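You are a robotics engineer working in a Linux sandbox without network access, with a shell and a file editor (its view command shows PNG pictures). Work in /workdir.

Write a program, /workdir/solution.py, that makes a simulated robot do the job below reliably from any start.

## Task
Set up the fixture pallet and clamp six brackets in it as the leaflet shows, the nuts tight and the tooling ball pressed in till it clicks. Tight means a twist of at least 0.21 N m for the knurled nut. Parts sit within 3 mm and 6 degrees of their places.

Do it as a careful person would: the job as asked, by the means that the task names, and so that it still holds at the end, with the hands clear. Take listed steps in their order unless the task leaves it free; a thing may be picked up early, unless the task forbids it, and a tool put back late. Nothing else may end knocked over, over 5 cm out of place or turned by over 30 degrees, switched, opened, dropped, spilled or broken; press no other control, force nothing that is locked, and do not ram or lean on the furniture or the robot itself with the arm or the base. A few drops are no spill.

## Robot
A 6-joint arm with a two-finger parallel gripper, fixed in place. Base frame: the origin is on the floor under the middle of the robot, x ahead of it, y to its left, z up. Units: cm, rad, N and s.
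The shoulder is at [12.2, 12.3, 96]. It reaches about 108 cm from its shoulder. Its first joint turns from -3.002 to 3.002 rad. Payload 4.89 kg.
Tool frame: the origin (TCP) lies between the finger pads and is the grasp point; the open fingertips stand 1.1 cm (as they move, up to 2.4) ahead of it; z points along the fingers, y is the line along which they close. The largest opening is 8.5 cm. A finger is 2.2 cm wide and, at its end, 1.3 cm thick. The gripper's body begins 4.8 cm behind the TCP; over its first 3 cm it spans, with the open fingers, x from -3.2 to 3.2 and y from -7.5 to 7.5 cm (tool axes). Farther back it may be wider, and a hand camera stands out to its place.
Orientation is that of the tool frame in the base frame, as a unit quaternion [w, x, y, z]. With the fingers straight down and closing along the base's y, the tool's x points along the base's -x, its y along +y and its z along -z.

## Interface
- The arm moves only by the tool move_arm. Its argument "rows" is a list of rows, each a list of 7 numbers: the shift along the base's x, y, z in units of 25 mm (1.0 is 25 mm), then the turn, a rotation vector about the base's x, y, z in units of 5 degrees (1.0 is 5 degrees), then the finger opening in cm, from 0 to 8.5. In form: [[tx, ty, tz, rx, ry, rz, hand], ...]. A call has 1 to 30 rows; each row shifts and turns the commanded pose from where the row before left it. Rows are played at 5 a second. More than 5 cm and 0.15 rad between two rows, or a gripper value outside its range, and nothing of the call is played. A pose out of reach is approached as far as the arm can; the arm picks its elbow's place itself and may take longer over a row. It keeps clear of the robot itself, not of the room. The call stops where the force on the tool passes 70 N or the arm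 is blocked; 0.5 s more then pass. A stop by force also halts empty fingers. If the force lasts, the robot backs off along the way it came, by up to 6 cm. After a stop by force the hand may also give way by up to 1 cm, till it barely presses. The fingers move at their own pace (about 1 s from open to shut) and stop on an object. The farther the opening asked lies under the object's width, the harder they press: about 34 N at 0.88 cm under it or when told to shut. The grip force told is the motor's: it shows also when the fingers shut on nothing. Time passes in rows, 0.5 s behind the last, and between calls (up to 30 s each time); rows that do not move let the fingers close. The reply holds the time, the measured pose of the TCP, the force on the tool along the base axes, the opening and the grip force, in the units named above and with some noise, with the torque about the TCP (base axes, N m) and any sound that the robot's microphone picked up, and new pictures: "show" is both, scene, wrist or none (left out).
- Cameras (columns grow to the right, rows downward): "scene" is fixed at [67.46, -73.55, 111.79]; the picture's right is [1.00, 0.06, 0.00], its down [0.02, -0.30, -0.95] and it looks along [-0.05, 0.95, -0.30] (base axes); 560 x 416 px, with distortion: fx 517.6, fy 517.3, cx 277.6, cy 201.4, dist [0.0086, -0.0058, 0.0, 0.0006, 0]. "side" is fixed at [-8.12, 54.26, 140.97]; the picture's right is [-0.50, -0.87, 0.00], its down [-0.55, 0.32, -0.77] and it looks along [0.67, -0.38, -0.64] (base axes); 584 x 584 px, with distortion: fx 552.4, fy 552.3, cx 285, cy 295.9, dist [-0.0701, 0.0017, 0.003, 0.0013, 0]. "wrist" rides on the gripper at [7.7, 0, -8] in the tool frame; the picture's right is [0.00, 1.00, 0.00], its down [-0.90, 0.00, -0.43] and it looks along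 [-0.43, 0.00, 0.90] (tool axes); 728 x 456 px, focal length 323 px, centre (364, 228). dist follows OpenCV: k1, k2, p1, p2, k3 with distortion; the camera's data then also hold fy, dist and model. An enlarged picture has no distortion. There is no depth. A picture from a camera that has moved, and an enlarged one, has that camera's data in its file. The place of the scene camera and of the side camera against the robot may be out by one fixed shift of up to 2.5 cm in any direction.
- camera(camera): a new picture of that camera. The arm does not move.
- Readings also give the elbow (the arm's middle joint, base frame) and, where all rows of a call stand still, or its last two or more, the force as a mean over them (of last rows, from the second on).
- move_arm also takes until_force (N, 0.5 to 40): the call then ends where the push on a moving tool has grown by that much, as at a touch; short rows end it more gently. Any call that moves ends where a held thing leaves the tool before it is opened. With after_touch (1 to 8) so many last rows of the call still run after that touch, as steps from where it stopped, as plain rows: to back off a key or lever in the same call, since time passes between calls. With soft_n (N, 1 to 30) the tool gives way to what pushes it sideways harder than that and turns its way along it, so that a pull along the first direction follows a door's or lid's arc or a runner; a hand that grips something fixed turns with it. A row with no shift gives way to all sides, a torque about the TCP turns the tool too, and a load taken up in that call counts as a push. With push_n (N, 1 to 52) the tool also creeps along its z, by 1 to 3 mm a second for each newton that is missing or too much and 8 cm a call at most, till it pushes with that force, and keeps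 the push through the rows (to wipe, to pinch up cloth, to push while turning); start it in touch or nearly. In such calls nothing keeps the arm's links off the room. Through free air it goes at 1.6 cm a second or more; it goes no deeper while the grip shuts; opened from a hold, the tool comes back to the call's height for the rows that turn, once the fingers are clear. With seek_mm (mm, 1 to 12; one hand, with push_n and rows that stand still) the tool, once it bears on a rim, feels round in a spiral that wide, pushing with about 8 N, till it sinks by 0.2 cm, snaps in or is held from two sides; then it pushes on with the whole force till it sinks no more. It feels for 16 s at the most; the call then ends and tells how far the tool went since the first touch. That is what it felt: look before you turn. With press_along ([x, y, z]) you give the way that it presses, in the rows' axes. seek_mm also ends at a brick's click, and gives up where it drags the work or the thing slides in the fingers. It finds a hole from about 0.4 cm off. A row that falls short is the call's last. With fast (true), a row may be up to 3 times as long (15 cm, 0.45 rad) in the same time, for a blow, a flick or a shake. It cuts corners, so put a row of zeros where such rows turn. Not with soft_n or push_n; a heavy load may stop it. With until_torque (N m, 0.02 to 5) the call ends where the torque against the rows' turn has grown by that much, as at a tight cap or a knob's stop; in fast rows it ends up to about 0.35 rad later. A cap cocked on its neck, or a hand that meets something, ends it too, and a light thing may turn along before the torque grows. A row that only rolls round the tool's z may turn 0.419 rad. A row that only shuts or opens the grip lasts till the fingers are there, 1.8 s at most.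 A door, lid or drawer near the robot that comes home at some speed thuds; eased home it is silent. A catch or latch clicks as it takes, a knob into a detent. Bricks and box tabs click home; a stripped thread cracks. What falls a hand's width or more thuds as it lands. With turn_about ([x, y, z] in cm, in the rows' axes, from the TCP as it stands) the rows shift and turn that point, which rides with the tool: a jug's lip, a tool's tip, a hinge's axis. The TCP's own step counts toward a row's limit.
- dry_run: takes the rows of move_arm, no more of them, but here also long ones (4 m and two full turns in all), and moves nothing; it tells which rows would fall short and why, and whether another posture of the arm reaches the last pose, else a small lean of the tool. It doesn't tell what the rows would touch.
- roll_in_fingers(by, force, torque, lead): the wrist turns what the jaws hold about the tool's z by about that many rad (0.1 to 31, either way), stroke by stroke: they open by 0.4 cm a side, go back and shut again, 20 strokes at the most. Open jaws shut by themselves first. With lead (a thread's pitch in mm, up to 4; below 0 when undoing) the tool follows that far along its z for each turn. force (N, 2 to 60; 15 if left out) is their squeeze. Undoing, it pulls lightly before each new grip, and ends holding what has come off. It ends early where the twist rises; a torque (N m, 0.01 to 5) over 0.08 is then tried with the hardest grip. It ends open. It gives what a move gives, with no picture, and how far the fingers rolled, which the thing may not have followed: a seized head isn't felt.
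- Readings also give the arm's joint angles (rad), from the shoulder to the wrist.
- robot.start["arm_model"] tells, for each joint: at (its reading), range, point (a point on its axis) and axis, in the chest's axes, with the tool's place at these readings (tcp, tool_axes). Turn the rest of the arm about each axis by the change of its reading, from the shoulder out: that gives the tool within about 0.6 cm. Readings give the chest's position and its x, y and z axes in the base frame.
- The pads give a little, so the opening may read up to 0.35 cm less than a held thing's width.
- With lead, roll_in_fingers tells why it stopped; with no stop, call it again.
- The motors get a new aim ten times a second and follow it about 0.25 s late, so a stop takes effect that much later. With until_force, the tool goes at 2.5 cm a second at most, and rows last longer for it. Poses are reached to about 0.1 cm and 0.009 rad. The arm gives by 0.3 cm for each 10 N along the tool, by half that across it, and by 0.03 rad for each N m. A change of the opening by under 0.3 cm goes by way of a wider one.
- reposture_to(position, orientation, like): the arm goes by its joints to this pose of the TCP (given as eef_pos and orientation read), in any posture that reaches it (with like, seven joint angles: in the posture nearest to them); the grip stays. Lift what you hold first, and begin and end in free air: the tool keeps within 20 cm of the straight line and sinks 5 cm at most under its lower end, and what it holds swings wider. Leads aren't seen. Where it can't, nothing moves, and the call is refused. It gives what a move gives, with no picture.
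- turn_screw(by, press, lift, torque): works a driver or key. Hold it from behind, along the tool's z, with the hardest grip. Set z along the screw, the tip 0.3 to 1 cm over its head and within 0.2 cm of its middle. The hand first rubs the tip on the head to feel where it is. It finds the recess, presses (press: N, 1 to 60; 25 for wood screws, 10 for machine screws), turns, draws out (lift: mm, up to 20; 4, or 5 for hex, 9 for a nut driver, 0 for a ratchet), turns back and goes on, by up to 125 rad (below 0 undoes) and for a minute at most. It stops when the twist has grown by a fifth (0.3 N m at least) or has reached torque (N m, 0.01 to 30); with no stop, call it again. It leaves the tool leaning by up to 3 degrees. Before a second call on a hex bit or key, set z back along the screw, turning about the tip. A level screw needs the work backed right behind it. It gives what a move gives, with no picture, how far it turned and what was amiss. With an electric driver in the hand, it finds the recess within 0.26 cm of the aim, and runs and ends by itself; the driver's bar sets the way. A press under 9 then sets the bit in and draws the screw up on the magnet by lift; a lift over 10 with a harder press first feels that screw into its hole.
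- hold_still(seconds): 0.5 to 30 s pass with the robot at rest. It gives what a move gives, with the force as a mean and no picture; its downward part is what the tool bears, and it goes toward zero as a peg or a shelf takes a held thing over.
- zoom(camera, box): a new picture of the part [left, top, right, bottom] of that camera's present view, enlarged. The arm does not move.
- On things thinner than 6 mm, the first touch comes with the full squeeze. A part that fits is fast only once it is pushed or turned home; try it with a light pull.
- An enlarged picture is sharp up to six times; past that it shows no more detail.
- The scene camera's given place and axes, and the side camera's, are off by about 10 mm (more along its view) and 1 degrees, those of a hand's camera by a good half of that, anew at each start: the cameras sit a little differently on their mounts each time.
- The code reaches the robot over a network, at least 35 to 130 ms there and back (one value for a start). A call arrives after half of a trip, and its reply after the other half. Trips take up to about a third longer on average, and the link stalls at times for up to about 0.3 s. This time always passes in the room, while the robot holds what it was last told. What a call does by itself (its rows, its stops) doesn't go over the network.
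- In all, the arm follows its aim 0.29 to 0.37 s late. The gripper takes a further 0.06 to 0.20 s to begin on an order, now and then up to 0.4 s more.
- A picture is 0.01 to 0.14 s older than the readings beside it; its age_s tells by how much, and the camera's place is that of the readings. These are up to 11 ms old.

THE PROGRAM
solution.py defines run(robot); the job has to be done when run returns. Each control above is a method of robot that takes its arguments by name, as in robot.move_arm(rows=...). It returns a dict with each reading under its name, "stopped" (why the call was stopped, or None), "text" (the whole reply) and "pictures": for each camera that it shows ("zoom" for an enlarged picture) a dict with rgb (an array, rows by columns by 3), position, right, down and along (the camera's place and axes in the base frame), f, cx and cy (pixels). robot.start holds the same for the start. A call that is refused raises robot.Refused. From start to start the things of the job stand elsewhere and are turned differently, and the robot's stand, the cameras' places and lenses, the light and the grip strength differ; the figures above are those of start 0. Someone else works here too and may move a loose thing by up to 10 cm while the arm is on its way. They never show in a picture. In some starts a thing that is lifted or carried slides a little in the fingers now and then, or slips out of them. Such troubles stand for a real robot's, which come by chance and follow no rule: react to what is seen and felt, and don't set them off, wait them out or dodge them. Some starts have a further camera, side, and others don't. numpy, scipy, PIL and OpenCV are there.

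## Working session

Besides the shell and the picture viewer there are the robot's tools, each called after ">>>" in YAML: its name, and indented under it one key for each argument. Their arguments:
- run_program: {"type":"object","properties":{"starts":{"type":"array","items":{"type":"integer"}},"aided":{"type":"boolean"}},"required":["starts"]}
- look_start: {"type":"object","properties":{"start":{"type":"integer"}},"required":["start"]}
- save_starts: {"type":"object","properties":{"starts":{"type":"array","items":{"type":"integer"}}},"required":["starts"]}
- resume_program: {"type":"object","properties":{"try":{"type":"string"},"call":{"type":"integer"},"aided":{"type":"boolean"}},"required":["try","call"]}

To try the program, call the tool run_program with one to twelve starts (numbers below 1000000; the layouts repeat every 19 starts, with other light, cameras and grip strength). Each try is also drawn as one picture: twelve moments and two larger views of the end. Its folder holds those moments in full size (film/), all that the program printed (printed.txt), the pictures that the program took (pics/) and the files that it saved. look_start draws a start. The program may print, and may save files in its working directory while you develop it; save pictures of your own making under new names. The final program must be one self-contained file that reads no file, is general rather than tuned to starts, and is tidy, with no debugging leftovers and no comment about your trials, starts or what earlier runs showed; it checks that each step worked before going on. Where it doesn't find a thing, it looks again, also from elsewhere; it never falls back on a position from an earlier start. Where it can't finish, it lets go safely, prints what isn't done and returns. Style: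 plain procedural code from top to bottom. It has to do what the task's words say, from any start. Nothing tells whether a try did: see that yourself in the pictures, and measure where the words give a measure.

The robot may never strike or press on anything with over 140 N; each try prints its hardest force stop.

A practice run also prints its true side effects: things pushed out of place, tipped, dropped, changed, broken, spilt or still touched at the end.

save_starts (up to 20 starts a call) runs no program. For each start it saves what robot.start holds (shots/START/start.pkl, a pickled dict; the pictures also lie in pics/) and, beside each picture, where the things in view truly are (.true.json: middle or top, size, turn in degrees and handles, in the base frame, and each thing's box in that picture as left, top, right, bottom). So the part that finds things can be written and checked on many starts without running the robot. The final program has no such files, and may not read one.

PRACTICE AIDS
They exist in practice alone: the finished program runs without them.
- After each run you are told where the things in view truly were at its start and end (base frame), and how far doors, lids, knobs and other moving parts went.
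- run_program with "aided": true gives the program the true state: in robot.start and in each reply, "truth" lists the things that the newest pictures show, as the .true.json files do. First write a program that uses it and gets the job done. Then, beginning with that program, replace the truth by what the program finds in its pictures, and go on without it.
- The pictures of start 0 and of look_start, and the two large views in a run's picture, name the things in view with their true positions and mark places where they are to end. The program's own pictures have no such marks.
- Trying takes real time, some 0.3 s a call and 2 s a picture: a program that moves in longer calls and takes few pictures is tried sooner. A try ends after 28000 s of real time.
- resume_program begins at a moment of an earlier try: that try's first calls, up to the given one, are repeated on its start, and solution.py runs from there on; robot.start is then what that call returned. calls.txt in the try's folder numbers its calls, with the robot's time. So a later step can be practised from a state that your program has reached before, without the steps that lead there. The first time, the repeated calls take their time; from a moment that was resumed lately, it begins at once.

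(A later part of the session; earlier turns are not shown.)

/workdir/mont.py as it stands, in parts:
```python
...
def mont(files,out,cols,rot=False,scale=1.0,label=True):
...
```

>>> run_program:
  starts: [86,87,88,89,90,91,92,93,94,95,96,97]

```text
start 86: the program ran to its end; ended at 1659 s after 702 calls; force stops 0; side effects: none; picture: runs/026_start86/film.png
truly, at the start (base frame, cm): twin nest middle [61.8, 40.7, 75.7], turned -41.0 degrees; pallet bracket middle [39.1, 47.3, 76.2], turned 69.0 degrees; pallet bracket middle [24.6, 47.0, 75.8], turned 148.0 degrees; strap clamp middle [47.8, 19.2, 74.6], turned 111.0 degrees; thick washer middle [79.5, 10.3, 76.0], turned -45.0 degrees; twin nest middle [67.9, 31.3, 75.7], turned 30.0 degrees; pallet bracket middle [27.9, 39.8, 75.8], turned -142.0 degrees; pallet bracket middle [57.7, 54.7, 75.8], turned 119.0 degrees; strap clamp middle [71.1, -4.3, 74.6], turned -46.0 degrees; thick washer middle [83.1, 6.7, 76.0], turned -45.0 degrees; twin nest middle [77.1, 24.0, 75.7], turned 20.0 degrees; pallet bracket middle [37.3, 29.0, 75.8], turned 33.0 degrees; pallet bracket middle [46.9, 48.0, 76.2], turned 41.0 degrees; strap clamp middle [88.0, -5.4, 74.6], turned -66.0 degrees; thick washer middle [86.6, 3.2, 76.0], turned -45.0 degrees; knurled nut middle [77.0, -0.7, 74.9], turned 24.0 degrees
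truly, at the end (base frame, cm): twin nest middle [65.0, 14.0, 77.9], turned -45.0 degrees; pallet bracket middle [56.5, 22.5, 78.8], turned -45.0 degrees; pallet bracket middle [53.2, 25.8, 78.8], turned -45.0 degrees; strap clamp middle [58.2, 20.8, 80.6], turned 135.0 degrees; thick washer middle [58.1, 20.7, 81.5], turned 10.0 degrees; twin nest middle [51.4, 27.5, 77.9], turned -45.0 degrees; pallet bracket middle [49.8, 29.2, 78.8], turned -45.0 degrees; pallet bracket middle [59.9, 19.1, 78.8], turned -45.0 degrees; strap clamp middle [51.5, 27.6, 80.6], turned -45.0 degrees; thick washer middle [51.3, 27.5, 81.5], turned 9.0 degrees; twin nest middle [58.2, 20.7, 77.9], turned -45.0 degrees; pallet bracket middle [63.3, 15.7, 78.8], turned -45.0 degrees; pallet bracket middle [66.7, 12.3, 78.8], turned -45.0 degrees; strap clamp middle [65.0, 14.0, 80.6], turned -45.0 degrees; thick washer middle [64.9, 13.9, 81.5], turned 6.0 degrees; knurled nut middle [51.4, 27.5, 82.7], turned -85.0 degrees
All parts are fitted, tight and checked.

start 87: the program ran to its end; ended at 1301 s after 587 calls; force stops 0; side effects: none; picture: runs/026_start87/film.png
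truly, at the start (base frame, cm): twin nest middle [58.8, 44.9, 75.7], turned -27.0 degrees; pallet bracket middle [21.3, 39.0, 75.8], turned 13.0 degrees; pallet bracket middle [34.9, 52.8, 76.2], turned -43.0 degrees; strap clamp middle [68.3, 25.9, 74.6], turned 45.0 degrees; thick washer middle [72.5, 10.3, 76.0], turned -45.0 degrees; twin nest middle [64.3, 34.3, 75.7], turned -45.0 degrees; pallet bracket middle [47.9, 60.2, 75.8], turned -163.0 degrees; pallet bracket middle [36.2, 66.0, 75.8], turned 72.0 degrees; strap clamp middle [70.6, -1.0, 74.6], turned 35.0 degrees; thick washer middle [76.0, 6.7, 76.0], turned -45.0 degrees; twin nest middle [81.0, 26.2, 75.7], turned -167.0 degrees; pallet bracket middle [26.7, 58.6, 75.8], turned 44.0 degrees; pallet bracket middle [37.3, 48.9, 76.2], turned -50.0 degrees; strap clamp middle [56.5, 3.1, 74.6], turned -39.0 degrees; thick washer middle [79.5, 3.2, 76.0], turned -45.0 degrees; knurled nut middle [94.3, 16.6, 74.9], turned -46.0 degrees
truly, at the end (base frame, cm): twin nest middle [57.9, 13.9, 77.9], turned -45.0 degrees; pallet bracket middle [49.4, 22.5, 78.8], turned -45.0 degrees; pallet bracket middle [52.8, 19.0, 78.8], turned -45.0 degrees; strap clamp middle [44.3, 27.5, 80.6], turned -45.0 degrees; thick washer middle [44.3, 27.6, 81.5], turned 7.0 degrees; twin nest middle [44.3, 27.5, 77.9], turned -45.0 degrees; pallet bracket middle [59.6, 12.3, 78.8], turned -45.0 degrees; pallet bracket middle [42.6, 29.1, 78.8], turned -45.0 degrees; strap clamp middle [57.9, 14.0, 80.6], turned -45.0 degrees; thick washer middle [51.1, 20.7, 81.5], turned 9.0 degrees; twin nest middle [51.1, 20.7, 77.9], turned 135.0 degrees; pallet bracket middle [46.0, 25.8, 78.8], turned -45.0 degrees; pallet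 bracket middle [56.2, 15.6, 78.8], turned -45.0 degrees; strap clamp middle [51.1, 20.8, 80.6], turned -45.0 degrees; thick washer middle [58.0, 13.9, 81.5], turned 8.0 degrees; knurled nut middle [51.1, 20.7, 82.7], turned -173.0 degrees
All parts are fitted, tight and checked.

start 88: the program ran to its end; ended at 1262 s after 555 calls; force stops 0; side effects: none; picture: runs/026_start88/film.png
truly, at the start (base frame, cm): twin nest middle [47.8, 48.1, 75.7], turned -42.0 degrees; pallet bracket middle [50.2, 63.4, 75.8], turned 20.0 degrees; pallet bracket middle [21.9, 50.2, 76.2], turned 5.0 degrees; strap clamp middle [54.8, 9.2, 74.6], turned -47.0 degrees; thick washer middle [65.4, 17.3, 76.0], turned -45.0 degrees; twin nest middle [55.1, 38.3, 75.7], turned 80.0 degrees; pallet bracket middle [16.3, 60.2, 75.8], turned -17.0 degrees; pallet bracket middle [23.2, 65.8, 75.8], turned -44.0 degrees; strap clamp middle [62.9, 6.4, 74.6], turned -124.0 degrees; thick washer middle [68.9, 13.8, 76.0], turned -45.0 degrees; twin nest middle [66.0, 32.0, 75.7], turned 140.0 degrees; pallet bracket middle [53.8, 54.9, 75.8], turned 32.0 degrees; pallet bracket middle [30.7, 69.7, 75.8], turned 47.0 degrees; strap clamp middle [77.7, 6.0, 74.6], turned -164.0 degrees; thick washer middle [72.5, 10.3, 76.0], turned -45.0 degrees; knurled nut middle [60.2, 47.3, 74.9], turned 79.0 degrees
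truly, at the end (base frame, cm): twin nest middle [50.8, 21.0, 77.9], turned -45.0 degrees; pallet bracket middle [38.9, 32.9, 78.8], turned -45.0 degrees; pallet bracket middle [49.2, 22.7, 78.8], turned -45.0 degrees; strap clamp middle [37.3, 34.5, 80.6], turned -45.0 degrees; thick washer middle [50.8, 21.0, 81.5], turned 2.0 degrees; twin nest middle [44.0, 27.8, 77.9], turned 135.0 degrees; pallet bracket middle [45.8, 26.1, 78.8], turned -45.0 degrees; pallet bracket middle [35.6, 36.3, 78.8], turned -45.0 degrees; strap clamp middle [44.1, 27.9, 80.6], turned 135.0 degrees; thick washer middle [44.0, 27.8, 81.5], turned 8.0 degrees; twin nest middle [37.2, 34.6, 77.9], turned 135.0 degrees; pallet bracket middle [42.3, 29.5, 78.8], turned -45.0 degrees; pallet bracket middle [52.6, 19.4, 78.8], turned -45.0 degrees; strap clamp middle [50.8, 21.1, 80.6], turned 135.0 degrees; thick washer middle [37.3, 34.5, 81.5], turned 2.0 degrees; knurled nut middle [50.8, 21.0, 82.7], turned -74.0 degrees
All parts are fitted, tight and checked.

start 89: the program ran to its end; ended at 1343 s after 587 calls; force stops 0; side effects: none; picture: runs/026_start89/film.png
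truly, at the start (base frame, cm): twin nest middle [70.1, 42.4, 75.7], turned 124.0 degrees; pallet bracket middle [36.5, 31.2, 75.8], turned 24.0 degrees; pallet bracket middle [48.1, 45.8, 76.2], turned 116.0 degrees; strap clamp middle [96.3, 7.3, 74.6], turned 97.0 degrees; thick washer middle [83.1, 6.7, 76.0], turned -45.0 degrees; twin nest middle [62.7, 34.0, 75.7], turned -138.0 degrees; pallet bracket middle [44.0, 36.3, 76.2], turned -123.0 degrees; pallet bracket middle [38.3, 55.4, 75.8], turned 158.0 degrees; strap clamp middle [80.7, -5.0, 74.6], turned 31.0 degrees; thick washer middle [86.6, 3.2, 76.0], turned -45.0 degrees; twin nest middle [84.0, 24.2, 75.7], turned -108.0 degrees; pallet bracket middle [70.4, 24.1, 75.8], turned -168.0 degrees; pallet bracket middle [53.4, 56.1, 75.8], turned 21.0 degrees; strap clamp middle [85.1, -9.6, 74.6], turned 43.0 degrees; thick washer middle [90.2, -0.2, 76.0], turned -36.0 degrees; knurled nut middle [75.9, 34.8, 74.9], turned 31.0 degrees
truly, at the end (base frame, cm): twin nest middle [61.7, 17.2, 77.9], turned 135.0 degrees; pallet bracket middle [70.2, 8.7, 78.8], turned -45.0 degrees; pallet bracket middle [60.0, 19.0, 78.8], turned -45.0 degrees; strap clamp middle [54.9, 24.0, 80.6], turned 135.0 degrees; thick washer middle [54.9, 24.0, 81.5], turned 23.0 degrees; twin nest middle [68.5, 10.4, 77.9], turned 135.0 degrees; pallet bracket middle [63.4, 15.6, 78.8], turned -45.0 degrees; pallet bracket middle [53.2, 25.7, 78.8], turned -45.0 degrees; strap clamp middle [61.8, 17.3, 80.6], turned -45.0 degrees; thick washer middle [61.7, 17.2, 81.5], turned 7.0 degrees; twin nest middle [54.9, 24.0, 77.9], turned -45.0 degrees; pallet bracket middle [56.6, 22.3, 78.8], turned -45.0 degrees; pallet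 bracket middle [66.8, 12.1, 78.8], turned -45.0 degrees; strap clamp middle [68.5, 10.4, 80.6], turned -45.0 degrees; thick washer middle [68.5, 10.4, 81.5], turned 22.0 degrees; knurled nut middle [61.7, 17.2, 82.7], turned -95.0 degrees
All parts are fitted, tight and checked.

start 90: the program ran to its end; ended at 1401 s after 592 calls; force stops 0; side effects: none; picture: runs/026_start90/film.png
truly, at the start (base frame, cm): twin nest middle [50.4, 35.3, 75.7], turned -37.0 degrees; pallet bracket middle [30.8, 24.3, 75.8], turned 176.0 degrees; pallet bracket middle [23.3, 55.1, 75.8], turned -54.0 degrees; strap clamp middle [61.2, 1.7, 74.6], turned -58.0 degrees; thick washer middle [68.9, 6.7, 76.0], turned -45.0 degrees; twin nest middle [64.9, 30.3, 75.7], turned 29.0 degrees; pallet bracket middle [14.4, 43.9, 75.8], turned -3.0 degrees; pallet bracket middle [55.3, 45.0, 75.8], turned 98.0 degrees; strap clamp middle [67.2, -6.8, 74.6], turned 28.0 degrees; thick washer middle [72.5, 3.3, 76.0], turned -44.0 degrees; twin nest middle [74.3, 18.1, 75.7], turned 153.0 degrees; pallet bracket middle [23.3, 31.5, 75.8], turned -132.0 degrees; pallet bracket middle [44.9, 51.0, 75.8], turned -126.0 degrees; strap clamp middle [81.4, 4.4, 74.6], turned 146.0 degrees; thick washer middle [77.5, -1.7, 75.1], turned -50.0 degrees; knurled nut middle [53.2, 1.1, 74.9], turned -39.0 degrees
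truly, at the end (base frame, cm): twin nest middle [40.8, 24.0, 77.9], turned -45.0 degrees; pallet bracket middle [46.0, 18.9, 78.8], turned -45.0 degrees; pallet bracket middle [39.0, 25.7, 78.8], turned -45.0 degrees; strap clamp middle [47.7, 17.2, 80.6], turned -45.0 degrees; thick washer middle [47.5, 17.2, 81.5], turned 9.0 degrees; twin nest middle [54.4, 10.4, 77.9], turned -45.0 degrees; pallet bracket middle [42.5, 22.3, 78.8], turned -45.0 degrees; pallet bracket middle [49.3, 15.5, 78.8], turned -45.0 degrees; strap clamp middle [54.3, 10.3, 80.6], turned -45.0 degrees; thick washer middle [40.8, 24.0, 81.5], turned 8.0 degrees; twin nest middle [47.6, 17.2, 77.9], turned 135.0 degrees; pallet bracket middle [56.1, 8.7, 78.8], turned -45.0 degrees; pallet bracket middle [52.7, 12.1, 78.8], turned -45.0 degrees; strap clamp middle [40.7, 24.0, 80.6], turned 135.0 degrees; thick washer middle [54.4, 10.4, 81.5], turned 10.0 degrees; knurled nut middle [47.6, 17.2, 82.7], turned 146.0 degrees
All parts are fitted, tight and checked.

start 91: the program ran to its end; ended at 1387 s after 558 calls; force stops 0; side effects: none; picture: runs/026_start91/film.png
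truly, at the start (base frame, cm): twin nest middle [64.9, 51.8, 75.7], turned 62.0 degrees; pallet bracket middle [40.7, 55.5, 76.2], turned 17.0 degrees; pallet bracket middle [35.3, 63.3, 75.8], turned -19.0 degrees; strap clamp middle [83.0, 4.5, 74.6], turned 10.0 degrees; thick washer middle [83.1, 20.9, 76.0], turned -45.0 degrees; twin nest middle [77.1, 48.0, 75.7], turned -43.0 degrees; pallet bracket middle [52.0, 78.9, 75.8], turned -79.0 degrees; pallet bracket middle [58.8, 66.5, 75.8], turned -87.0 degrees; strap clamp middle [73.5, 12.2, 74.6], turned 115.0 degrees; thick washer middle [86.6, 17.3, 76.0], turned -45.0 degrees; twin nest middle [85.9, 33.8, 75.7], turned -49.0 degrees; pallet bracket middle [47.6, 62.3, 76.2], turned 4.0 degrees; pallet bracket middle [38.3, 41.7, 75.8], turned -126.0 degrees; strap clamp middle [91.1, 22.9, 74.6], turned 148.0 degrees; thick washer middle [90.2, 13.8, 76.0], turned -45.0 degrees; knurled nut middle [107.6, 30.0, 74.9], turned -40.0 degrees
truly, at the end (base frame, cm): twin nest middle [61.7, 31.3, 77.9], turned -45.0 degrees; pallet bracket middle [66.9, 26.2, 78.8], turned -45.0 degrees; pallet bracket middle [53.2, 39.8, 78.8], turned -45.0 degrees; strap clamp middle [55.0, 38.1, 80.6], turned -45.0 degrees; thick washer middle [61.7, 31.3, 81.5], turned 9.0 degrees; twin nest middle [54.9, 38.1, 77.9], turned -45.0 degrees; pallet bracket middle [60.1, 33.0, 78.8], turned -45.0 degrees; pallet bracket middle [56.6, 36.4, 78.8], turned -45.0 degrees; strap clamp middle [61.8, 31.4, 80.6], turned 135.0 degrees; thick washer middle [68.5, 24.5, 81.5], turned 8.0 degrees; twin nest middle [68.5, 24.5, 77.9], turned -45.0 degrees; pallet bracket middle [63.4, 29.6, 78.8], turned -45.0 degrees; pallet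 bracket middle [70.2, 22.8, 78.8], turned -45.0 degrees; strap clamp middle [68.5, 24.5, 80.6], turned 135.0 degrees; thick washer middle [54.9, 38.1, 81.5], turned 12.0 degrees; knurled nut middle [68.5, 24.5, 82.7], turned -43.0 degrees
All parts are fitted, tight and checked.

start 92: the program ran to its end; ended at 1413 s after 624 calls; force stops 0; side effects: none; picture: runs/026_start92/film.png
truly, at the start (base frame, cm): twin nest middle [58.8, 43.2, 75.7], turned -15.0 degrees; pallet bracket middle [41.5, 19.1, 75.8], turned -106.0 degrees; pallet bracket middle [32.0, 63.8, 75.8], turned -25.0 degrees; strap clamp middle [63.4, 4.4, 74.6], turned 38.0 degrees; thick washer middle [72.5, 10.3, 76.0], turned -45.0 degrees; twin nest middle [63.2, 29.5, 75.7], turned -146.0 degrees; pallet bracket middle [30.1, 43.8, 76.2], turned 9.0 degrees; pallet bracket middle [50.6, 53.2, 75.8], turned -58.0 degrees; strap clamp middle [67.0, -2.0, 74.6], turned 49.0 degrees; thick washer middle [76.0, 6.7, 76.0], turned -45.0 degrees; twin nest middle [76.0, 20.6, 75.7], turned 25.0 degrees; pallet bracket middle [40.0, 47.4, 76.2], turned 82.0 degrees; pallet bracket middle [29.2, 30.8, 75.8], turned -115.0 degrees; strap clamp middle [73.5, -7.5, 74.6], turned 52.0 degrees; thick washer middle [79.5, 3.2, 76.0], turned -45.0 degrees; knurled nut middle [89.3, 21.2, 74.9], turned -132.0 degrees
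truly, at the end (base frame, cm): twin nest middle [51.1, 20.8, 77.9], turned -45.0 degrees; pallet bracket middle [46.0, 25.8, 78.8], turned -45.0 degrees; pallet bracket middle [42.7, 29.3, 78.8], turned -45.0 degrees; strap clamp middle [57.9, 14.0, 80.6], turned -45.0 degrees; thick washer middle [44.3, 27.6, 81.5], turned 11.0 degrees; twin nest middle [57.9, 13.9, 77.9], turned 135.0 degrees; pallet bracket middle [56.2, 15.6, 78.8], turned -45.0 degrees; pallet bracket middle [49.5, 22.5, 78.8], turned -45.0 degrees; strap clamp middle [44.4, 27.5, 80.6], turned -45.0 degrees; thick washer middle [51.1, 20.7, 81.5], turned 9.0 degrees; twin nest middle [44.4, 27.5, 77.9], turned -45.0 degrees; pallet bracket middle [52.9, 19.1, 78.8], turned -45.0 degrees; pallet bracket middle [59.6, 12.3, 78.8], turned -45.0 degrees; strap clamp middle [51.1, 20.8, 80.6], turned 135.0 degrees; thick washer middle [57.9, 13.9, 81.5], turned 8.0 degrees; knurled nut middle [51.1, 20.7, 82.7], turned 72.0 degrees
All parts are fitted, tight and checked.

start 93: the program ran to its end; ended at 1351 s after 559 calls; force stops 0; side effects: none; picture: runs/026_start93/film.png
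truly, at the start (base frame, cm): twin nest middle [61.4, 55.6, 75.7], turned 15.0 degrees; pallet bracket middle [33.9, 56.6, 76.2], turned 39.0 degrees; pallet bracket middle [61.0, 70.2, 75.8], turned -48.0 degrees; strap clamp middle [69.2, 12.5, 74.6], turned 57.0 degrees; thick washer middle [76.0, 20.9, 76.0], turned -45.0 degrees; twin nest middle [68.9, 45.6, 75.7], turned -46.0 degrees; pallet bracket middle [22.1, 52.0, 75.8], turned -112.0 degrees; pallet bracket middle [39.3, 36.1, 75.8], turned 31.0 degrees; strap clamp middle [74.0, 2.5, 74.6], turned 44.0 degrees; thick washer middle [79.5, 17.3, 76.0], turned -45.0 degrees; twin nest middle [74.3, 33.5, 75.7], turned -98.0 degrees; pallet bracket middle [39.0, 48.7, 76.2], turned -42.0 degrees; pallet bracket middle [42.0, 57.3, 76.2], turned 98.0 degrees; strap clamp middle [84.6, 4.4, 74.6], turned -152.0 degrees; thick washer middle [83.1, 13.8, 76.0], turned -45.0 degrees; knurled nut middle [78.9, 7.5, 74.9], turned 115.0 degrees
truly, at the end (base frame, cm): twin nest middle [61.4, 24.6, 77.9], turned -45.0 degrees; pallet bracket middle [59.7, 26.3, 78.8], turned -45.0 degrees; pallet bracket middle [49.6, 36.5, 78.8], turned -45.0 degrees; strap clamp middle [54.7, 31.3, 80.6], turned -45.0 degrees; thick washer middle [54.6, 31.3, 81.5], turned 5.0 degrees; twin nest middle [54.6, 31.3, 77.9], turned -45.0 degrees; pallet bracket middle [63.1, 22.8, 78.8], turned -45.0 degrees; pallet bracket middle [52.9, 33.0, 78.8], turned -45.0 degrees; strap clamp middle [47.9, 38.1, 80.6], turned -45.0 degrees; thick washer middle [61.4, 24.5, 81.5], turned 8.0 degrees; twin nest middle [47.9, 38.1, 77.9], turned -45.0 degrees; pallet bracket middle [46.2, 39.9, 78.8], turned -45.0 degrees; pallet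 bracket middle [56.3, 29.6, 78.8], turned -45.0 degrees; strap clamp middle [61.5, 24.6, 80.6], turned -45.0 degrees; thick washer middle [47.8, 38.1, 81.5], turned 11.0 degrees; knurled nut middle [47.9, 38.1, 82.7], turned 2.0 degrees
All parts are fitted, tight and checked.

start 94: the program ran to its end; ended at 1294 s after 562 calls; force stops 0; side effects: none; picture: runs/026_start94/film.png
truly, at the start (base frame, cm): twin nest middle [56.2, 36.4, 75.7], turned -163.0 degrees; pallet bracket middle [53.2, 52.7, 75.8], turned -89.0 degrees; pallet bracket middle [32.2, 54.0, 75.8], turned -85.0 degrees; strap clamp middle [84.4, 4.4, 74.6], turned -12.0 degrees; thick washer middle [72.5, 3.2, 76.0], turned -45.0 degrees; twin nest middle [62.1, 24.4, 75.7], turned 61.0 degrees; pallet bracket middle [21.4, 31.3, 75.8], turned 69.0 degrees; pallet bracket middle [33.2, 39.0, 76.2], turned 170.0 degrees; strap clamp middle [66.7, -4.2, 74.6], turned 31.0 degrees; thick washer middle [76.0, -0.4, 76.0], turned -45.0 degrees; twin nest middle [69.4, 14.7, 75.7], turned 140.0 degrees; pallet bracket middle [35.4, 31.0, 76.2], turned -42.0 degrees; pallet bracket middle [22.5, 46.2, 75.8], turned -65.0 degrees; strap clamp middle [71.8, -14.5, 74.6], turned -22.0 degrees; thick washer middle [79.5, -3.9, 76.0], turned -45.0 degrees; knurled nut middle [49.0, 5.1, 74.9], turned -29.0 degrees
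truly, at the end (base frame, cm): twin nest middle [44.3, 20.4, 77.9], turned 135.0 degrees; pallet bracket middle [52.8, 11.9, 78.8], turned -45.0 degrees; pallet bracket middle [42.6, 22.1, 78.8], turned -45.0 degrees; strap clamp middle [57.9, 6.9, 80.6], turned -45.0 degrees; thick washer middle [44.4, 20.4, 81.5], turned 10.0 degrees; twin nest middle [51.1, 13.6, 77.9], turned 135.0 degrees; pallet bracket middle [59.6, 5.1, 78.8], turned -45.0 degrees; pallet bracket middle [56.1, 8.5, 78.8], turned -45.0 degrees; strap clamp middle [51.0, 13.6, 80.6], turned -45.0 degrees; thick washer middle [51.1, 13.6, 81.5], turned 8.0 degrees; twin nest middle [57.9, 6.9, 77.9], turned 135.0 degrees; pallet bracket middle [49.5, 15.3, 78.8], turned -45.0 degrees; pallet bracket middle [46.1, 18.7, 78.8], turned -45.0 degrees; strap clamp middle [44.3, 20.4, 80.6], turned -45.0 degrees; thick washer middle [57.9, 6.9, 81.5], turned 11.0 degrees; knurled nut middle [44.3, 20.4, 82.7], turned 166.0 degrees
All parts are fitted, tight and checked.

start 95: the program ran to its end; ended at 1690 s after 719 calls; force stops 0; side effects: none; picture: runs/026_start95/film.png
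truly, at the start (base frame, cm): twin nest middle [58.6, 34.2, 75.7], turned 135.0 degrees; pallet bracket middle [29.7, 47.9, 75.8], turned 128.0 degrees; pallet bracket middle [33.3, 27.7, 76.2], turned 109.0 degrees; strap clamp middle [68.6, -12.5, 74.6], turned 57.0 degrees; thick washer middle [76.0, -0.3, 76.0], turned -45.0 degrees; twin nest middle [66.2, 21.0, 75.7], turned -26.0 degrees; pallet bracket middle [44.6, 31.9, 76.2], turned 158.0 degrees; pallet bracket middle [23.9, 40.2, 75.8], turned 111.0 degrees; strap clamp middle [86.5, -13.9, 74.6], turned -73.0 degrees; thick washer middle [79.6, -3.9, 76.0], turned -45.0 degrees; twin nest middle [80.3, 14.6, 75.7], turned 117.0 degrees; pallet bracket middle [48.2, 53.9, 75.8], turned 47.0 degrees; pallet bracket middle [50.1, 44.7, 75.8], turned 128.0 degrees; strap clamp middle [75.8, -18.5, 74.6], turned -165.0 degrees; thick washer middle [83.1, -7.4, 76.0], turned -45.0 degrees; knurled nut middle [59.4, -7.9, 74.9], turned 163.0 degrees
truly, at the end (base frame, cm): twin nest middle [54.7, 10.1, 77.9], turned 135.0 degrees; pallet bracket middle [46.2, 18.7, 78.8], turned -45.0 degrees; pallet bracket middle [49.6, 15.2, 78.8], turned -45.0 degrees; strap clamp middle [47.8, 16.9, 80.6], turned -45.0 degrees; thick washer middle [47.9, 16.9, 81.5], turned 6.0 degrees; twin nest middle [61.4, 3.3, 77.9], turned -45.0 degrees; pallet bracket middle [56.4, 8.5, 78.8], turned -45.0 degrees; pallet bracket middle [59.8, 5.0, 78.8], turned -45.0 degrees; strap clamp middle [61.5, 3.4, 80.6], turned -45.0 degrees; thick washer middle [54.7, 10.1, 81.5], turned 18.0 degrees; twin nest middle [47.9, 16.9, 77.9], turned 135.0 degrees; pallet bracket middle [63.2, 1.6, 78.8], turned -45.0 degrees;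 pallet bracket middle [53.0, 11.9, 78.8], turned -45.0 degrees; strap clamp middle [54.6, 10.2, 80.6], turned 135.0 degrees; thick washer middle [61.4, 3.4, 81.5], turned 17.0 degrees; knurled nut middle [61.4, 3.3, 82.7], turned 14.0 degrees
All parts are fitted, tight and checked.

start 96: the program ran to its end; ended at 1629 s after 663 calls; force stops 0; side effects: none; picture: runs/026_start96/film.png
truly, at the start (base frame, cm): twin nest middle [63.1, 40.8, 75.7], turned 61.0 degrees; pallet bracket middle [31.8, 53.8, 75.8], turned -147.0 degrees; pallet bracket middle [44.3, 65.5, 75.8], turned -109.0 degrees; strap clamp middle [73.4, 6.1, 74.6], turned -4.0 degrees; thick washer middle [79.5, 10.3, 76.0], turned -45.0 degrees; twin nest middle [70.7, 29.7, 75.7], turned -31.0 degrees; pallet bracket middle [38.2, 40.9, 76.2], turned 127.0 degrees; pallet bracket middle [59.3, 52.8, 75.8], turned -83.0 degrees; strap clamp middle [75.9, 21.0, 74.6], turned 78.0 degrees; thick washer middle [83.1, 6.7, 76.0], turned -45.0 degrees; twin nest middle [85.9, 25.1, 75.7], turned 142.0 degrees; pallet bracket middle [24.4, 46.5, 75.8], turned -106.0 degrees; pallet bracket middle [46.0, 46.6, 76.2], turned -120.0 degrees; strap clamp middle [81.9, -6.9, 74.6], turned 166.0 degrees; thick washer middle [86.6, 3.2, 76.0], turned -45.0 degrees; knurled nut middle [94.9, 5.3, 74.9], turned 29.0 degrees
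truly, at the end (base frame, cm): twin nest middle [51.4, 27.5, 77.9], turned -45.0 degrees; pallet bracket middle [53.1, 25.9, 78.8], turned -45.0 degrees; pallet bracket middle [49.7, 29.3, 78.8], turned -45.0 degrees; strap clamp middle [58.1, 20.7, 80.6], turned -45.0 degrees; thick washer middle [51.4, 27.4, 81.5], turned 8.0 degrees; twin nest middle [65.0, 14.0, 77.9], turned -45.0 degrees; pallet bracket middle [56.6, 22.4, 78.8], turned -45.0 degrees; pallet bracket middle [63.4, 15.6, 78.8], turned -45.0 degrees; strap clamp middle [51.5, 27.5, 80.6], turned -45.0 degrees; thick washer middle [58.2, 20.7, 81.5], turned 9.0 degrees; twin nest middle [58.2, 20.7, 77.9], turned 135.0 degrees; pallet bracket middle [66.7, 12.3, 78.8], turned -45.0 degrees; pallet bracket middle [59.9, 19.0, 78.8], turned -45.0 degrees; strap clamp middle [65.0, 14.0, 80.6], turned 135.0 degrees; thick washer middle [64.9, 13.9, 81.5], turned 7.0 degrees; knurled nut middle [58.2, 20.7, 82.7], turned -89.0 degrees
All parts are fitted, tight and checked.

start 97: the program ran to its end; ended at 1712 s after 712 calls; force stops 0; side effects: none; picture: runs/026_start97/film.png
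truly, at the start (base frame, cm): twin nest middle [64.7, 57.3, 75.7], turned -47.0 degrees; pallet bracket middle [38.3, 42.0, 75.8], turned -122.0 degrees; pallet bracket middle [46.0, 35.5, 75.8], turned -165.0 degrees; strap clamp middle [58.9, 21.0, 74.6], turned -53.0 degrees; thick washer middle [79.5, 24.4, 76.0], turned -45.0 degrees; twin nest middle [72.7, 47.7, 75.7], turned -44.0 degrees; pallet bracket middle [38.4, 57.6, 76.2], turned -54.0 degrees; pallet bracket middle [23.1, 59.7, 75.8], turned 153.0 degrees; strap clamp middle [86.7, 8.3, 74.6], turned 59.0 degrees; thick washer middle [83.1, 20.9, 76.0], turned -45.0 degrees; twin nest middle [99.2, 28.2, 75.7], turned -32.0 degrees; pallet bracket middle [59.7, 66.3, 75.8], turned -132.0 degrees; pallet bracket middle [36.8, 72.2, 75.8], turned -173.0 degrees; strap clamp middle [71.9, 16.1, 74.6], turned -159.0 degrees; thick washer middle [86.6, 17.3, 76.0], turned -45.0 degrees; knurled nut middle [83.2, 49.3, 74.9], turned 174.0 degrees
truly, at the end (base frame, cm): twin nest middle [58.2, 34.9, 77.9], turned -45.0 degrees; pallet bracket middle [63.3, 29.8, 78.8], turned -45.0 degrees; pallet bracket middle [53.1, 40.0, 78.8], turned -45.0 degrees; strap clamp middle [58.1, 34.9, 80.6], turned -45.0 degrees; thick washer middle [58.2, 34.8, 81.5], turned 10.0 degrees; twin nest middle [51.4, 41.7, 77.9], turned -45.0 degrees; pallet bracket middle [59.9, 33.2, 78.8], turned -45.0 degrees; pallet bracket middle [56.5, 36.6, 78.8], turned -45.0 degrees; strap clamp middle [65.0, 28.1, 80.6], turned -45.0 degrees; thick washer middle [64.9, 28.0, 81.5], turned 6.0 degrees; twin nest middle [65.0, 28.1, 77.9], turned -45.0 degrees; pallet bracket middle [66.7, 26.4, 78.8], turned -45.0 degrees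; pallet bracket middle [49.7, 43.4, 78.8], turned -45.0 degrees; strap clamp middle [51.3, 41.7, 80.6], turned 135.0 degrees; thick washer middle [51.3, 41.6, 81.5], turned 11.0 degrees; knurled nut middle [65.0, 28.1, 82.7], turned 12.0 degrees
All parts are fitted, tight and checked.
```

```bash
cd /workdir; ls runs/026_start86; ls runs/026_start86/film; ls runs/026_start86/pics | tail -8; cat runs/026_start86/printed.txt; tail -30 runs/026_start86/calls.txt | cut -c1-260; cat mont.py
```

```text
calls.txt
film
film.png
pics
printed.txt
solution.py
00_0s.png
01_42s.png
02_106s.png
03_153s.png
04_216s.png
05_363s.png
06_501s.png
07_764s.png
08_977s.png
09_1170s.png
10_1441s.png
11_1659s.png
740_zoom.json
740_zoom.png
743_zoom.json
743_zoom.png
753_zoom.json
753_zoom.png
761_zoom.json
761_zoom.png
All parts are fitted, tight and checked.
673 1477.4 s move_arm
674 1478.5 s move_arm
675 1479.7 s move_arm
676 1481.2 s move_arm
677 1548.7 s roll_in_fingers
678 1620.3 s roll_in_fingers
679 1621.6 s move_arm
680 1623.3 s move_arm
681 1623.4 s zoom
682 1627.2 s move_arm
683 1628.3 s move_arm
684 1628.4 s zoom
685 1630.2 s move_arm
686 1632.6 s move_arm
687 1634.1 s move_arm
688 1635.8 s move_arm
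689 1637.7 s move_arm
690 1638.8 s move_arm
691 1642.0 s move_arm
692 1643.5 s move_arm
693 1643.5 s zoom
694 1645.3 s move_arm
695 1646.4 s move_arm
696 1648.5 s move_arm
697 1651.7 s move_arm
698 1653.6 s move_arm
699 1655.3 s move_arm
700 1657.0 s move_arm
701 1657.2 s zoom
702 1658.9 s move_arm
import sys,cv2,numpy as np
def mont(files,out,cols,rot=False,scale=1.0,label=True):
    ims=[]
    for f in files:
        im=cv2.imread(f) if isinstance(f,str) else f
        if rot: im=np.ascontiguousarray(im[::-1,::-1])
        if scale!=1: im=cv2.resize(im,None,fx=scale,fy=scale,interpolation=cv2.INTER_AREA if scale<1 else cv2.INTER_CUBIC)
        if label and isinstance(f,str): cv2.putText(im,f.split('/')[-1][:-4],(3,14),0,0.5,(255,0,255),1)
        ims.append(im)
    H=max(i.shape[0] for i in ims); W=max(i.shape[1] for i in ims)
    rows=-(-len(ims)//cols)
    o=np.zeros((H*rows,W*cols,3),np.uint8)
    for k,im in enumerate(ims): o[k//cols*H:k//cols*H+im.shape[0],k%cols*W:k%cols*W+im.shape[1]]=im
    cv2.imwrite(out,o)
if __name__=='__main__':
    a=sys.argv[1:]
    mont(a[4:],a[0],int(a[1]),a[2]=='r',float(a[3]))
```

```bash
cd /workdir; cat src/h_place.py
```

```text
# ---------------------------------------------------------------- fitting a part

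# Heights in the pallet's frame: of a seated part's underside, of the first thing that it meets on its way down,
# and of what the fingertips would meet.
SEAT = {"nest": 0.0, "bracket": 0.8, "strap": 3.8, "washer": 5.0, "nut": 5.6, "ball": 0.3}
ENTRY = {"nest": STUD_TOP, "bracket": 1.2, "strap": STUD_TOP, "washer": STUD_TOP, "nut": STUD_TOP, "ball": BUSH[2]}
TIP_FLOOR = {"nest": 0.0, "bracket": 1.2, "strap": 3.0, "washer": 5.0, "nut": 5.0, "ball": BUSH[2]}
NUT_PITCH_MM = 1.25
TWIST_ASKED, TWIST_ENOUGH = 0.33, 0.24    # N m; tight means 0.21


def targets(cell):
    """Every part and its place, in the leaflet's order."""
    places = [("nest", x, 0, 0) for x in STUDS]
    places += [("bracket", x + side, 0, 0) for x in STUDS for side in (-2.4, 2.4)]
    places += [("strap", x, 0, 0) for x in STUDS]
    places += [(kind, x, 0, np.pi / 2) for kind in ("washer", "nut") for x in STUDS]
    places += [("ball", *BUSH[:2], np.pi / 2)]
    return [(kind, cell["pallet"] @ flat_pose(x, y, SEAT[kind], yaw)) for kind, x, y, yaw in places]


def height_left(cell, place):
    """How far the held part is above its seat."""
    return (cell["tool"] @ cell["grasp"]["held"])[2, 3] - place[2, 3]


def lower(cell, place, height, force):
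    """Lower the held part towards a height above its seat, until it presses with the force."""
    goal = raised(place, height) @ inverse(cell["grasp"]["held"])
    return move(cell, [raised(cell["aim"], goal[2, 3] - cell["aim"][2, 3])], stride=0.3, until_force=force)


def line_up(cell, pose):
    """Bring the held part to a pose, as exactly as the arm can."""
    goal = pose @ inverse(cell["grasp"]["held"])
    move(cell, [goal], stride=0.8, rest=1, until_force=10)
    settle(cell, goal)


def insert(cell, place):
    """Put the held part in its place; False if it will not go there or has left the fingers."""
    grasp = cell["grasp"]
    kind, entry = grasp["kind"], ENTRY[grasp["kind"]] - SEAT[grasp["kind"]]
    if travel(cell, raised(place, entry + 2.2) @ inverse(grasp["held"])):
        return False
    for attempt in range(5):
        if not measure_held(cell):
            return False
        aside = flat_pose(0.09 * np.cos(2.2 * attempt), 0.09 * np.sin(2.2 * attempt), 0) if attempt > 1 else np.eye(4)
        line_up(cell, raised(place @ aside, entry + 0.4))
        tips = (cell["tool"][2, 3] - finger_reach(grasp["width"])) - height_left(cell, place) - cell["pallet"][2, 3]
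        stop_at = max(-0.3, TIP_FLOOR[kind] + 0.05 - tips)
        enough = {"nut": entry + 0.1, "ball": entry - 0.5}.get(kind, max(stop_at, 0) + 0.15)
        if kind == "nest" and (not lower(cell, place, entry - 1.0, 8) or height_left(cell, place) < entry - 0.5):
            lower(cell, place, 1.1, 25)
            if not measure_held(cell):
                return False
            if abs(difference(cell["tool"] @ grasp["held"], place)[5]) > 0.012:
                line_up(cell, raised(place, 1.1))
        lower(cell, place, stop_at, 8)
        if (height_left(cell, place) > enough and not measure_held(cell)) or height_left(cell, place) > entry + 0.6:
            return False
        if enough < height_left(cell, place) < entry - 0.5:
            lower(cell, place, stop_at, 18)
        if height_left(cell, place) < enough + 0.35 * (kind == "nest"):
            return holding(cell)
        move(cell, [raised(cell["aim"], max(0.5, entry + 1.0 - height_left(cell, place)))], stride=0.8, rest=1)
    return False


def tighten(cell, place):
    """Run the held nut down; True if it takes the twist asked, or if the fingers slip at one that is enough."""
    for _ in range(6):
        lead = NUT_PITCH_MM if height_left(cell, place) > 0.05 else 0.1
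        reply = note(cell, cell["robot"].roll_in_fingers(by=31, force=15, torque=TWIST_ASKED, lead=lead))
        cell["aim"] = cell["tool"]
        if reply["stopped"]:
            slip = re.search(r"slip, at about ([\d.]+) N m", reply["stopped"])
            return float(slip[1]) >= TWIST_ENOUGH if slip else "rose to the torque" in reply["stopped"]
    return False


def press_home(cell):
    """Press the held ball into the bush until it clicks, and on to its seat; True if the click was heard."""
    for force in (15, 22, 30, 38):
        move(cell, [raised(cell["aim"], -1.5)], stride=0.1, until_force=force)
        if "snap" in cell["heard"]:
            move(cell, [raised(cell["aim"], -1.0)], stride=0.1, until_force=10)
            return True
    return False


def measure_seat(cell, kind, target):
    """The pose of the part that is at a target under the hand; None if none is to be seen there."""
    model, fits = MODELS[kind], [(0.45, None)]
    view = close_view(cell, middle_of(kind, target), max(SIZE[kind]) / 2 + 0.8)
    neighbours = [(other, pose) for other, pose in cell["placed"] if span(pose[:3, 3], target[:3, 3]) < 8]
    add_screens(view, pieces_of(neighbours))
    play = 0.15 if kind == "bracket" else 0.05
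    for height in (0, 0.4, 0.8):
        pose = raised(target, height)
        if kind not in ROUND and (height or kind == "strap"):
            pose = search([view], model, pose, 0.2, np.radians(np.arange(-90, 90, 2)), 0.08)[1]
        pose = refine([view], model, pose, (play, play, 0.2, 1e-4 if kind in ROUND else 0.02), (0.3, 0.2, 0.1, 0.06))
        fits.append((likeness([view], kind, pose, 0.05), pose))
        if fits[-1][0] > 0.8:
            break
    pose = best_of(fits)[1]
    return with_ends_told(view, pose) if kind == "bracket" and pose is not None else pose


def seated(pose, target):
    return (np.abs(difference(pose, target)) < (0.2, 0.2, 0.27, 1, 1, 0.06)).all()


def note_seat(cell, kind, target):
    """Count the part at a target under the hand as placed if it sits well, else as loose; look round if it is gone."""
    pose = measure_seat(cell, kind, target)
    if pose is None:
        hunt(cell, kind, target[:3, 3])
    elif seated(pose, target):
        cell["placed"].append((kind, target))
    else:
        cell["loose"].append(new_part(kind, pose))


def fasten(cell, place, target):
    """Tighten the held nut or press the held ball home; take hold of it again if it is not both fast and down."""
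    plan = cell["grasp"]["plan"]
    kind = plan["kind"]
    for tries_left in (2, 1, 0):
        fast = tighten(cell, place) if kind == "nut" else press_home(cell)
        felt = raised(target, height_left(cell, place))
        let_go(cell, plan["width"] + 1.2)
        seen = measure_seat(cell, kind, target)
        down = seated(felt if seen is None else seen, target)
        if (fast and down) or seen is None or not tries_left:
            break
        if not close_on(cell, dict(plan, tool=raised(place, seen[2, 3] - place[2, 3]) @ inverse(plan["held"]))):
            break
    if (fast and down) or (seen is not None and (fast or down)):
        cell["placed"].append((kind, target))
        if not (fast and down):
            cell["faults"].append(f"a {kind} is not down on its seat" if fast else f"a {kind} may not be fast")
    elif seen is not None:
        cell["loose"].append(new_part(kind, seen))
    else:
        hunt(cell, kind, target[:3, 3])


def check_placed(cell, near=None):
    """Look again at the uppermost parts that lie loose on the pallet, or at those of them near a point."""
    for kind, target in list(cell["placed"]):
        covered = any(span(pose[:3, 3], target[:3, 3]) < 3 and pose[2, 3] > target[2, 3] + 0.3
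                      for _, pose in cell["placed"])
        if not (covered or kind in ("nut", "ball") or (near is not None and span(near, target[:3, 3]) > 14)):
            travel(cell, viewpoint(cell, middle_of(kind, target), 20, 0), OPEN)
            cell["placed"] = [item for item in cell["placed"] if item[1] is not target]
            note_seat(cell, kind, target)


def fit_part(cell, part, target):
    """Take a part and fit it at the target, or stand it where it can be taken better; if it falls, look for it."""
    kind, mishap = part["kind"], None
    if pick(cell, part, target):
        grasp, cell["heard"] = cell["grasp"], ""
        places = placings(cell, kind, target, grasp["held"]) if grasp["fit"] and holding_well(cell) else []
        if not (places and insert(cell, places[0])):
            mishap = target[:3, 3] if places else None
            if holding(cell):
                set_down(cell, target)
        elif kind in ("nut", "ball"):
            fasten(cell, places[0], target)
        else:
            let_go(cell, grasp["width"] + 1.2)
            note_seat(cell, kind, target)
    if cell["grasp"]:
        mishap, cell["grasp"] = cell["tool"][:3, 3], None
    if mishap is not None:
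        if kind != "nut":    # the washers cannot leave their studs, and a fallen nut may hide one
            check_placed(cell, mishap)
        hunt(cell, kind, mishap)


# ---------------------------------------------------------------- the job

def assemble(cell):
    """Fill the empty places, kind by kind and from the far end, until all are filled or there is no more headway."""
    places, most, setbacks, stage = targets(cell), 0, 0, "nest"
    survey(cell)
    while setbacks < 20:
        empty = [(kind, target) for kind, target in places if all(target is not pose for _, pose in cell["placed"])]
        if not empty:
            return
        kind = empty[0][0]
        if kind != stage:
            stage = kind
            check_placed(cell)
            continue
        sources = [part["pose"][:3, 3] for part in cell["loose"] if part["kind"] == kind]
        target = max((pose for other, pose in empty if other == kind),
                     key=lambda pose: sum(span(source, pose[:3, 3]) for source in sources))
        part = easiest_part(cell, kind, target)
        if part:
            fit_part(cell, part, target)
        else:
            search_bench(cell, kind)
        setbacks = 0 if len(cell["placed"]) > most else setbacks + (1 if part else 3)
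        most = max(most, len(cell["placed"]))


def run(robot):
    """Find the pallet, calibrate the hand camera on it, fit the parts, lift the hand clear and tell what is left."""
    cell = open_cell(robot)
    try:
        for _ in range(3):
            pallet = find_pallet(cell)
            if pallet is not None and calibrate(cell, pallet):
                assemble(cell)
                move(cell, [raised(cell["aim"], 10)], rest=1)
                break
    except robot.Refused as refusal:
        print("The robot refused a call:", refusal)
        cell["aim"] = cell["tool"]
        if cell["grasp"]:
            move(cell, [raised(cell["aim"], -15)], stride=0.5, until_force=5)
            let_go(cell, cell["grasp"]["opening"])
    left = [f"{count} x {kind} not fitted" for kind, count in still_needed(cell).items() if count and kind in SEAT]
    left += cell["faults"]
    print(f"Not done: {', '.join(left)}." if left else "All parts are fitted, tight and checked.")
```

View /workdir/runs/026_start86/film.png

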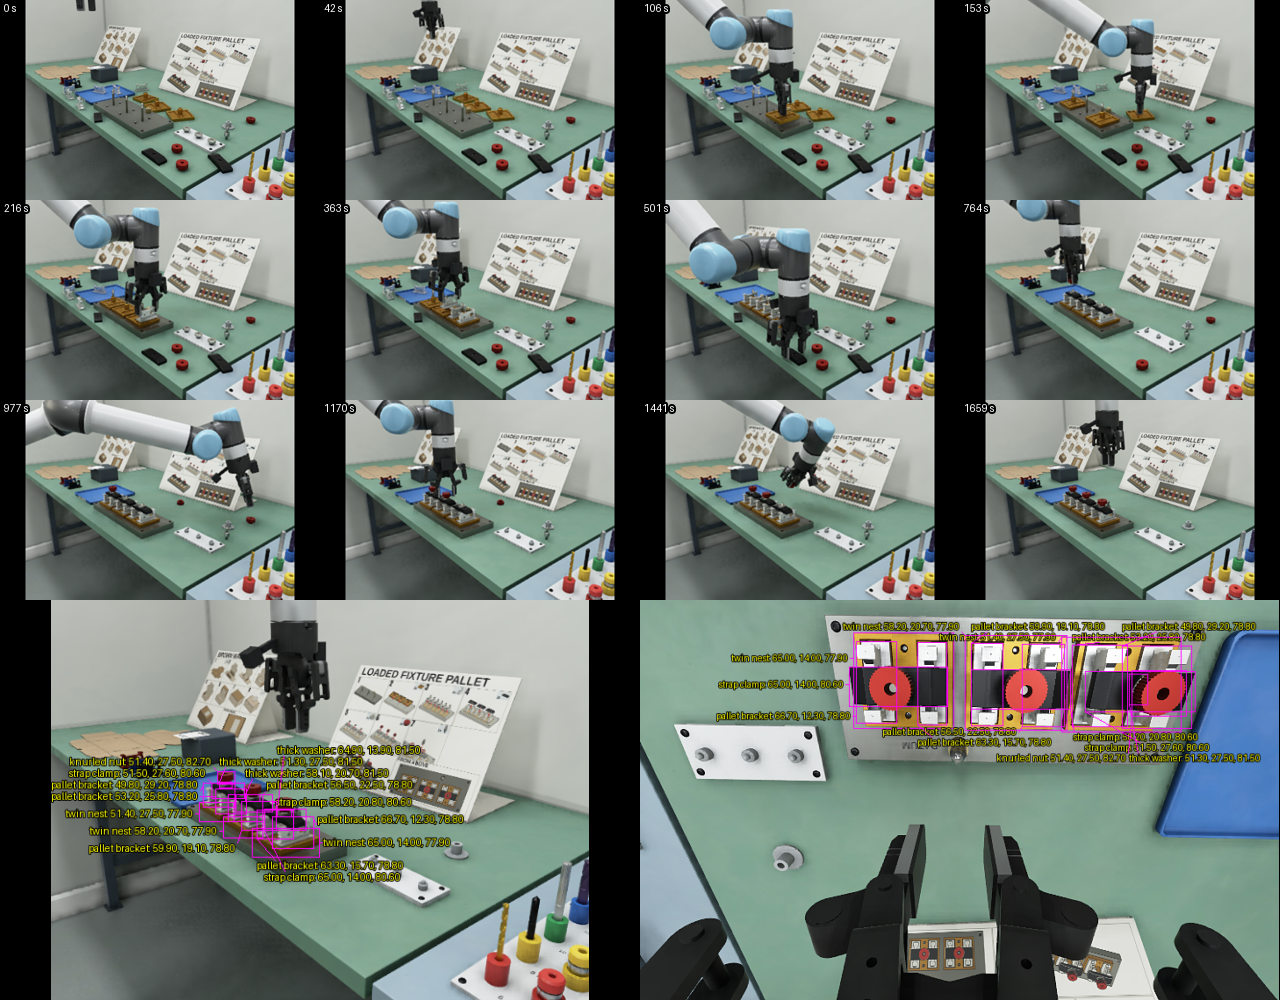

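```bash
cd /workdir; python3 - <<'E'
import glob
from mont import mont
fs=[sorted(glob.glob(f'runs/026_start{s}/pics/*_zoom.png'))[-1] for s in range(86,98)]
mont(fs,'m.png',4,False,0.55)
E
```

```text
(no output)
```

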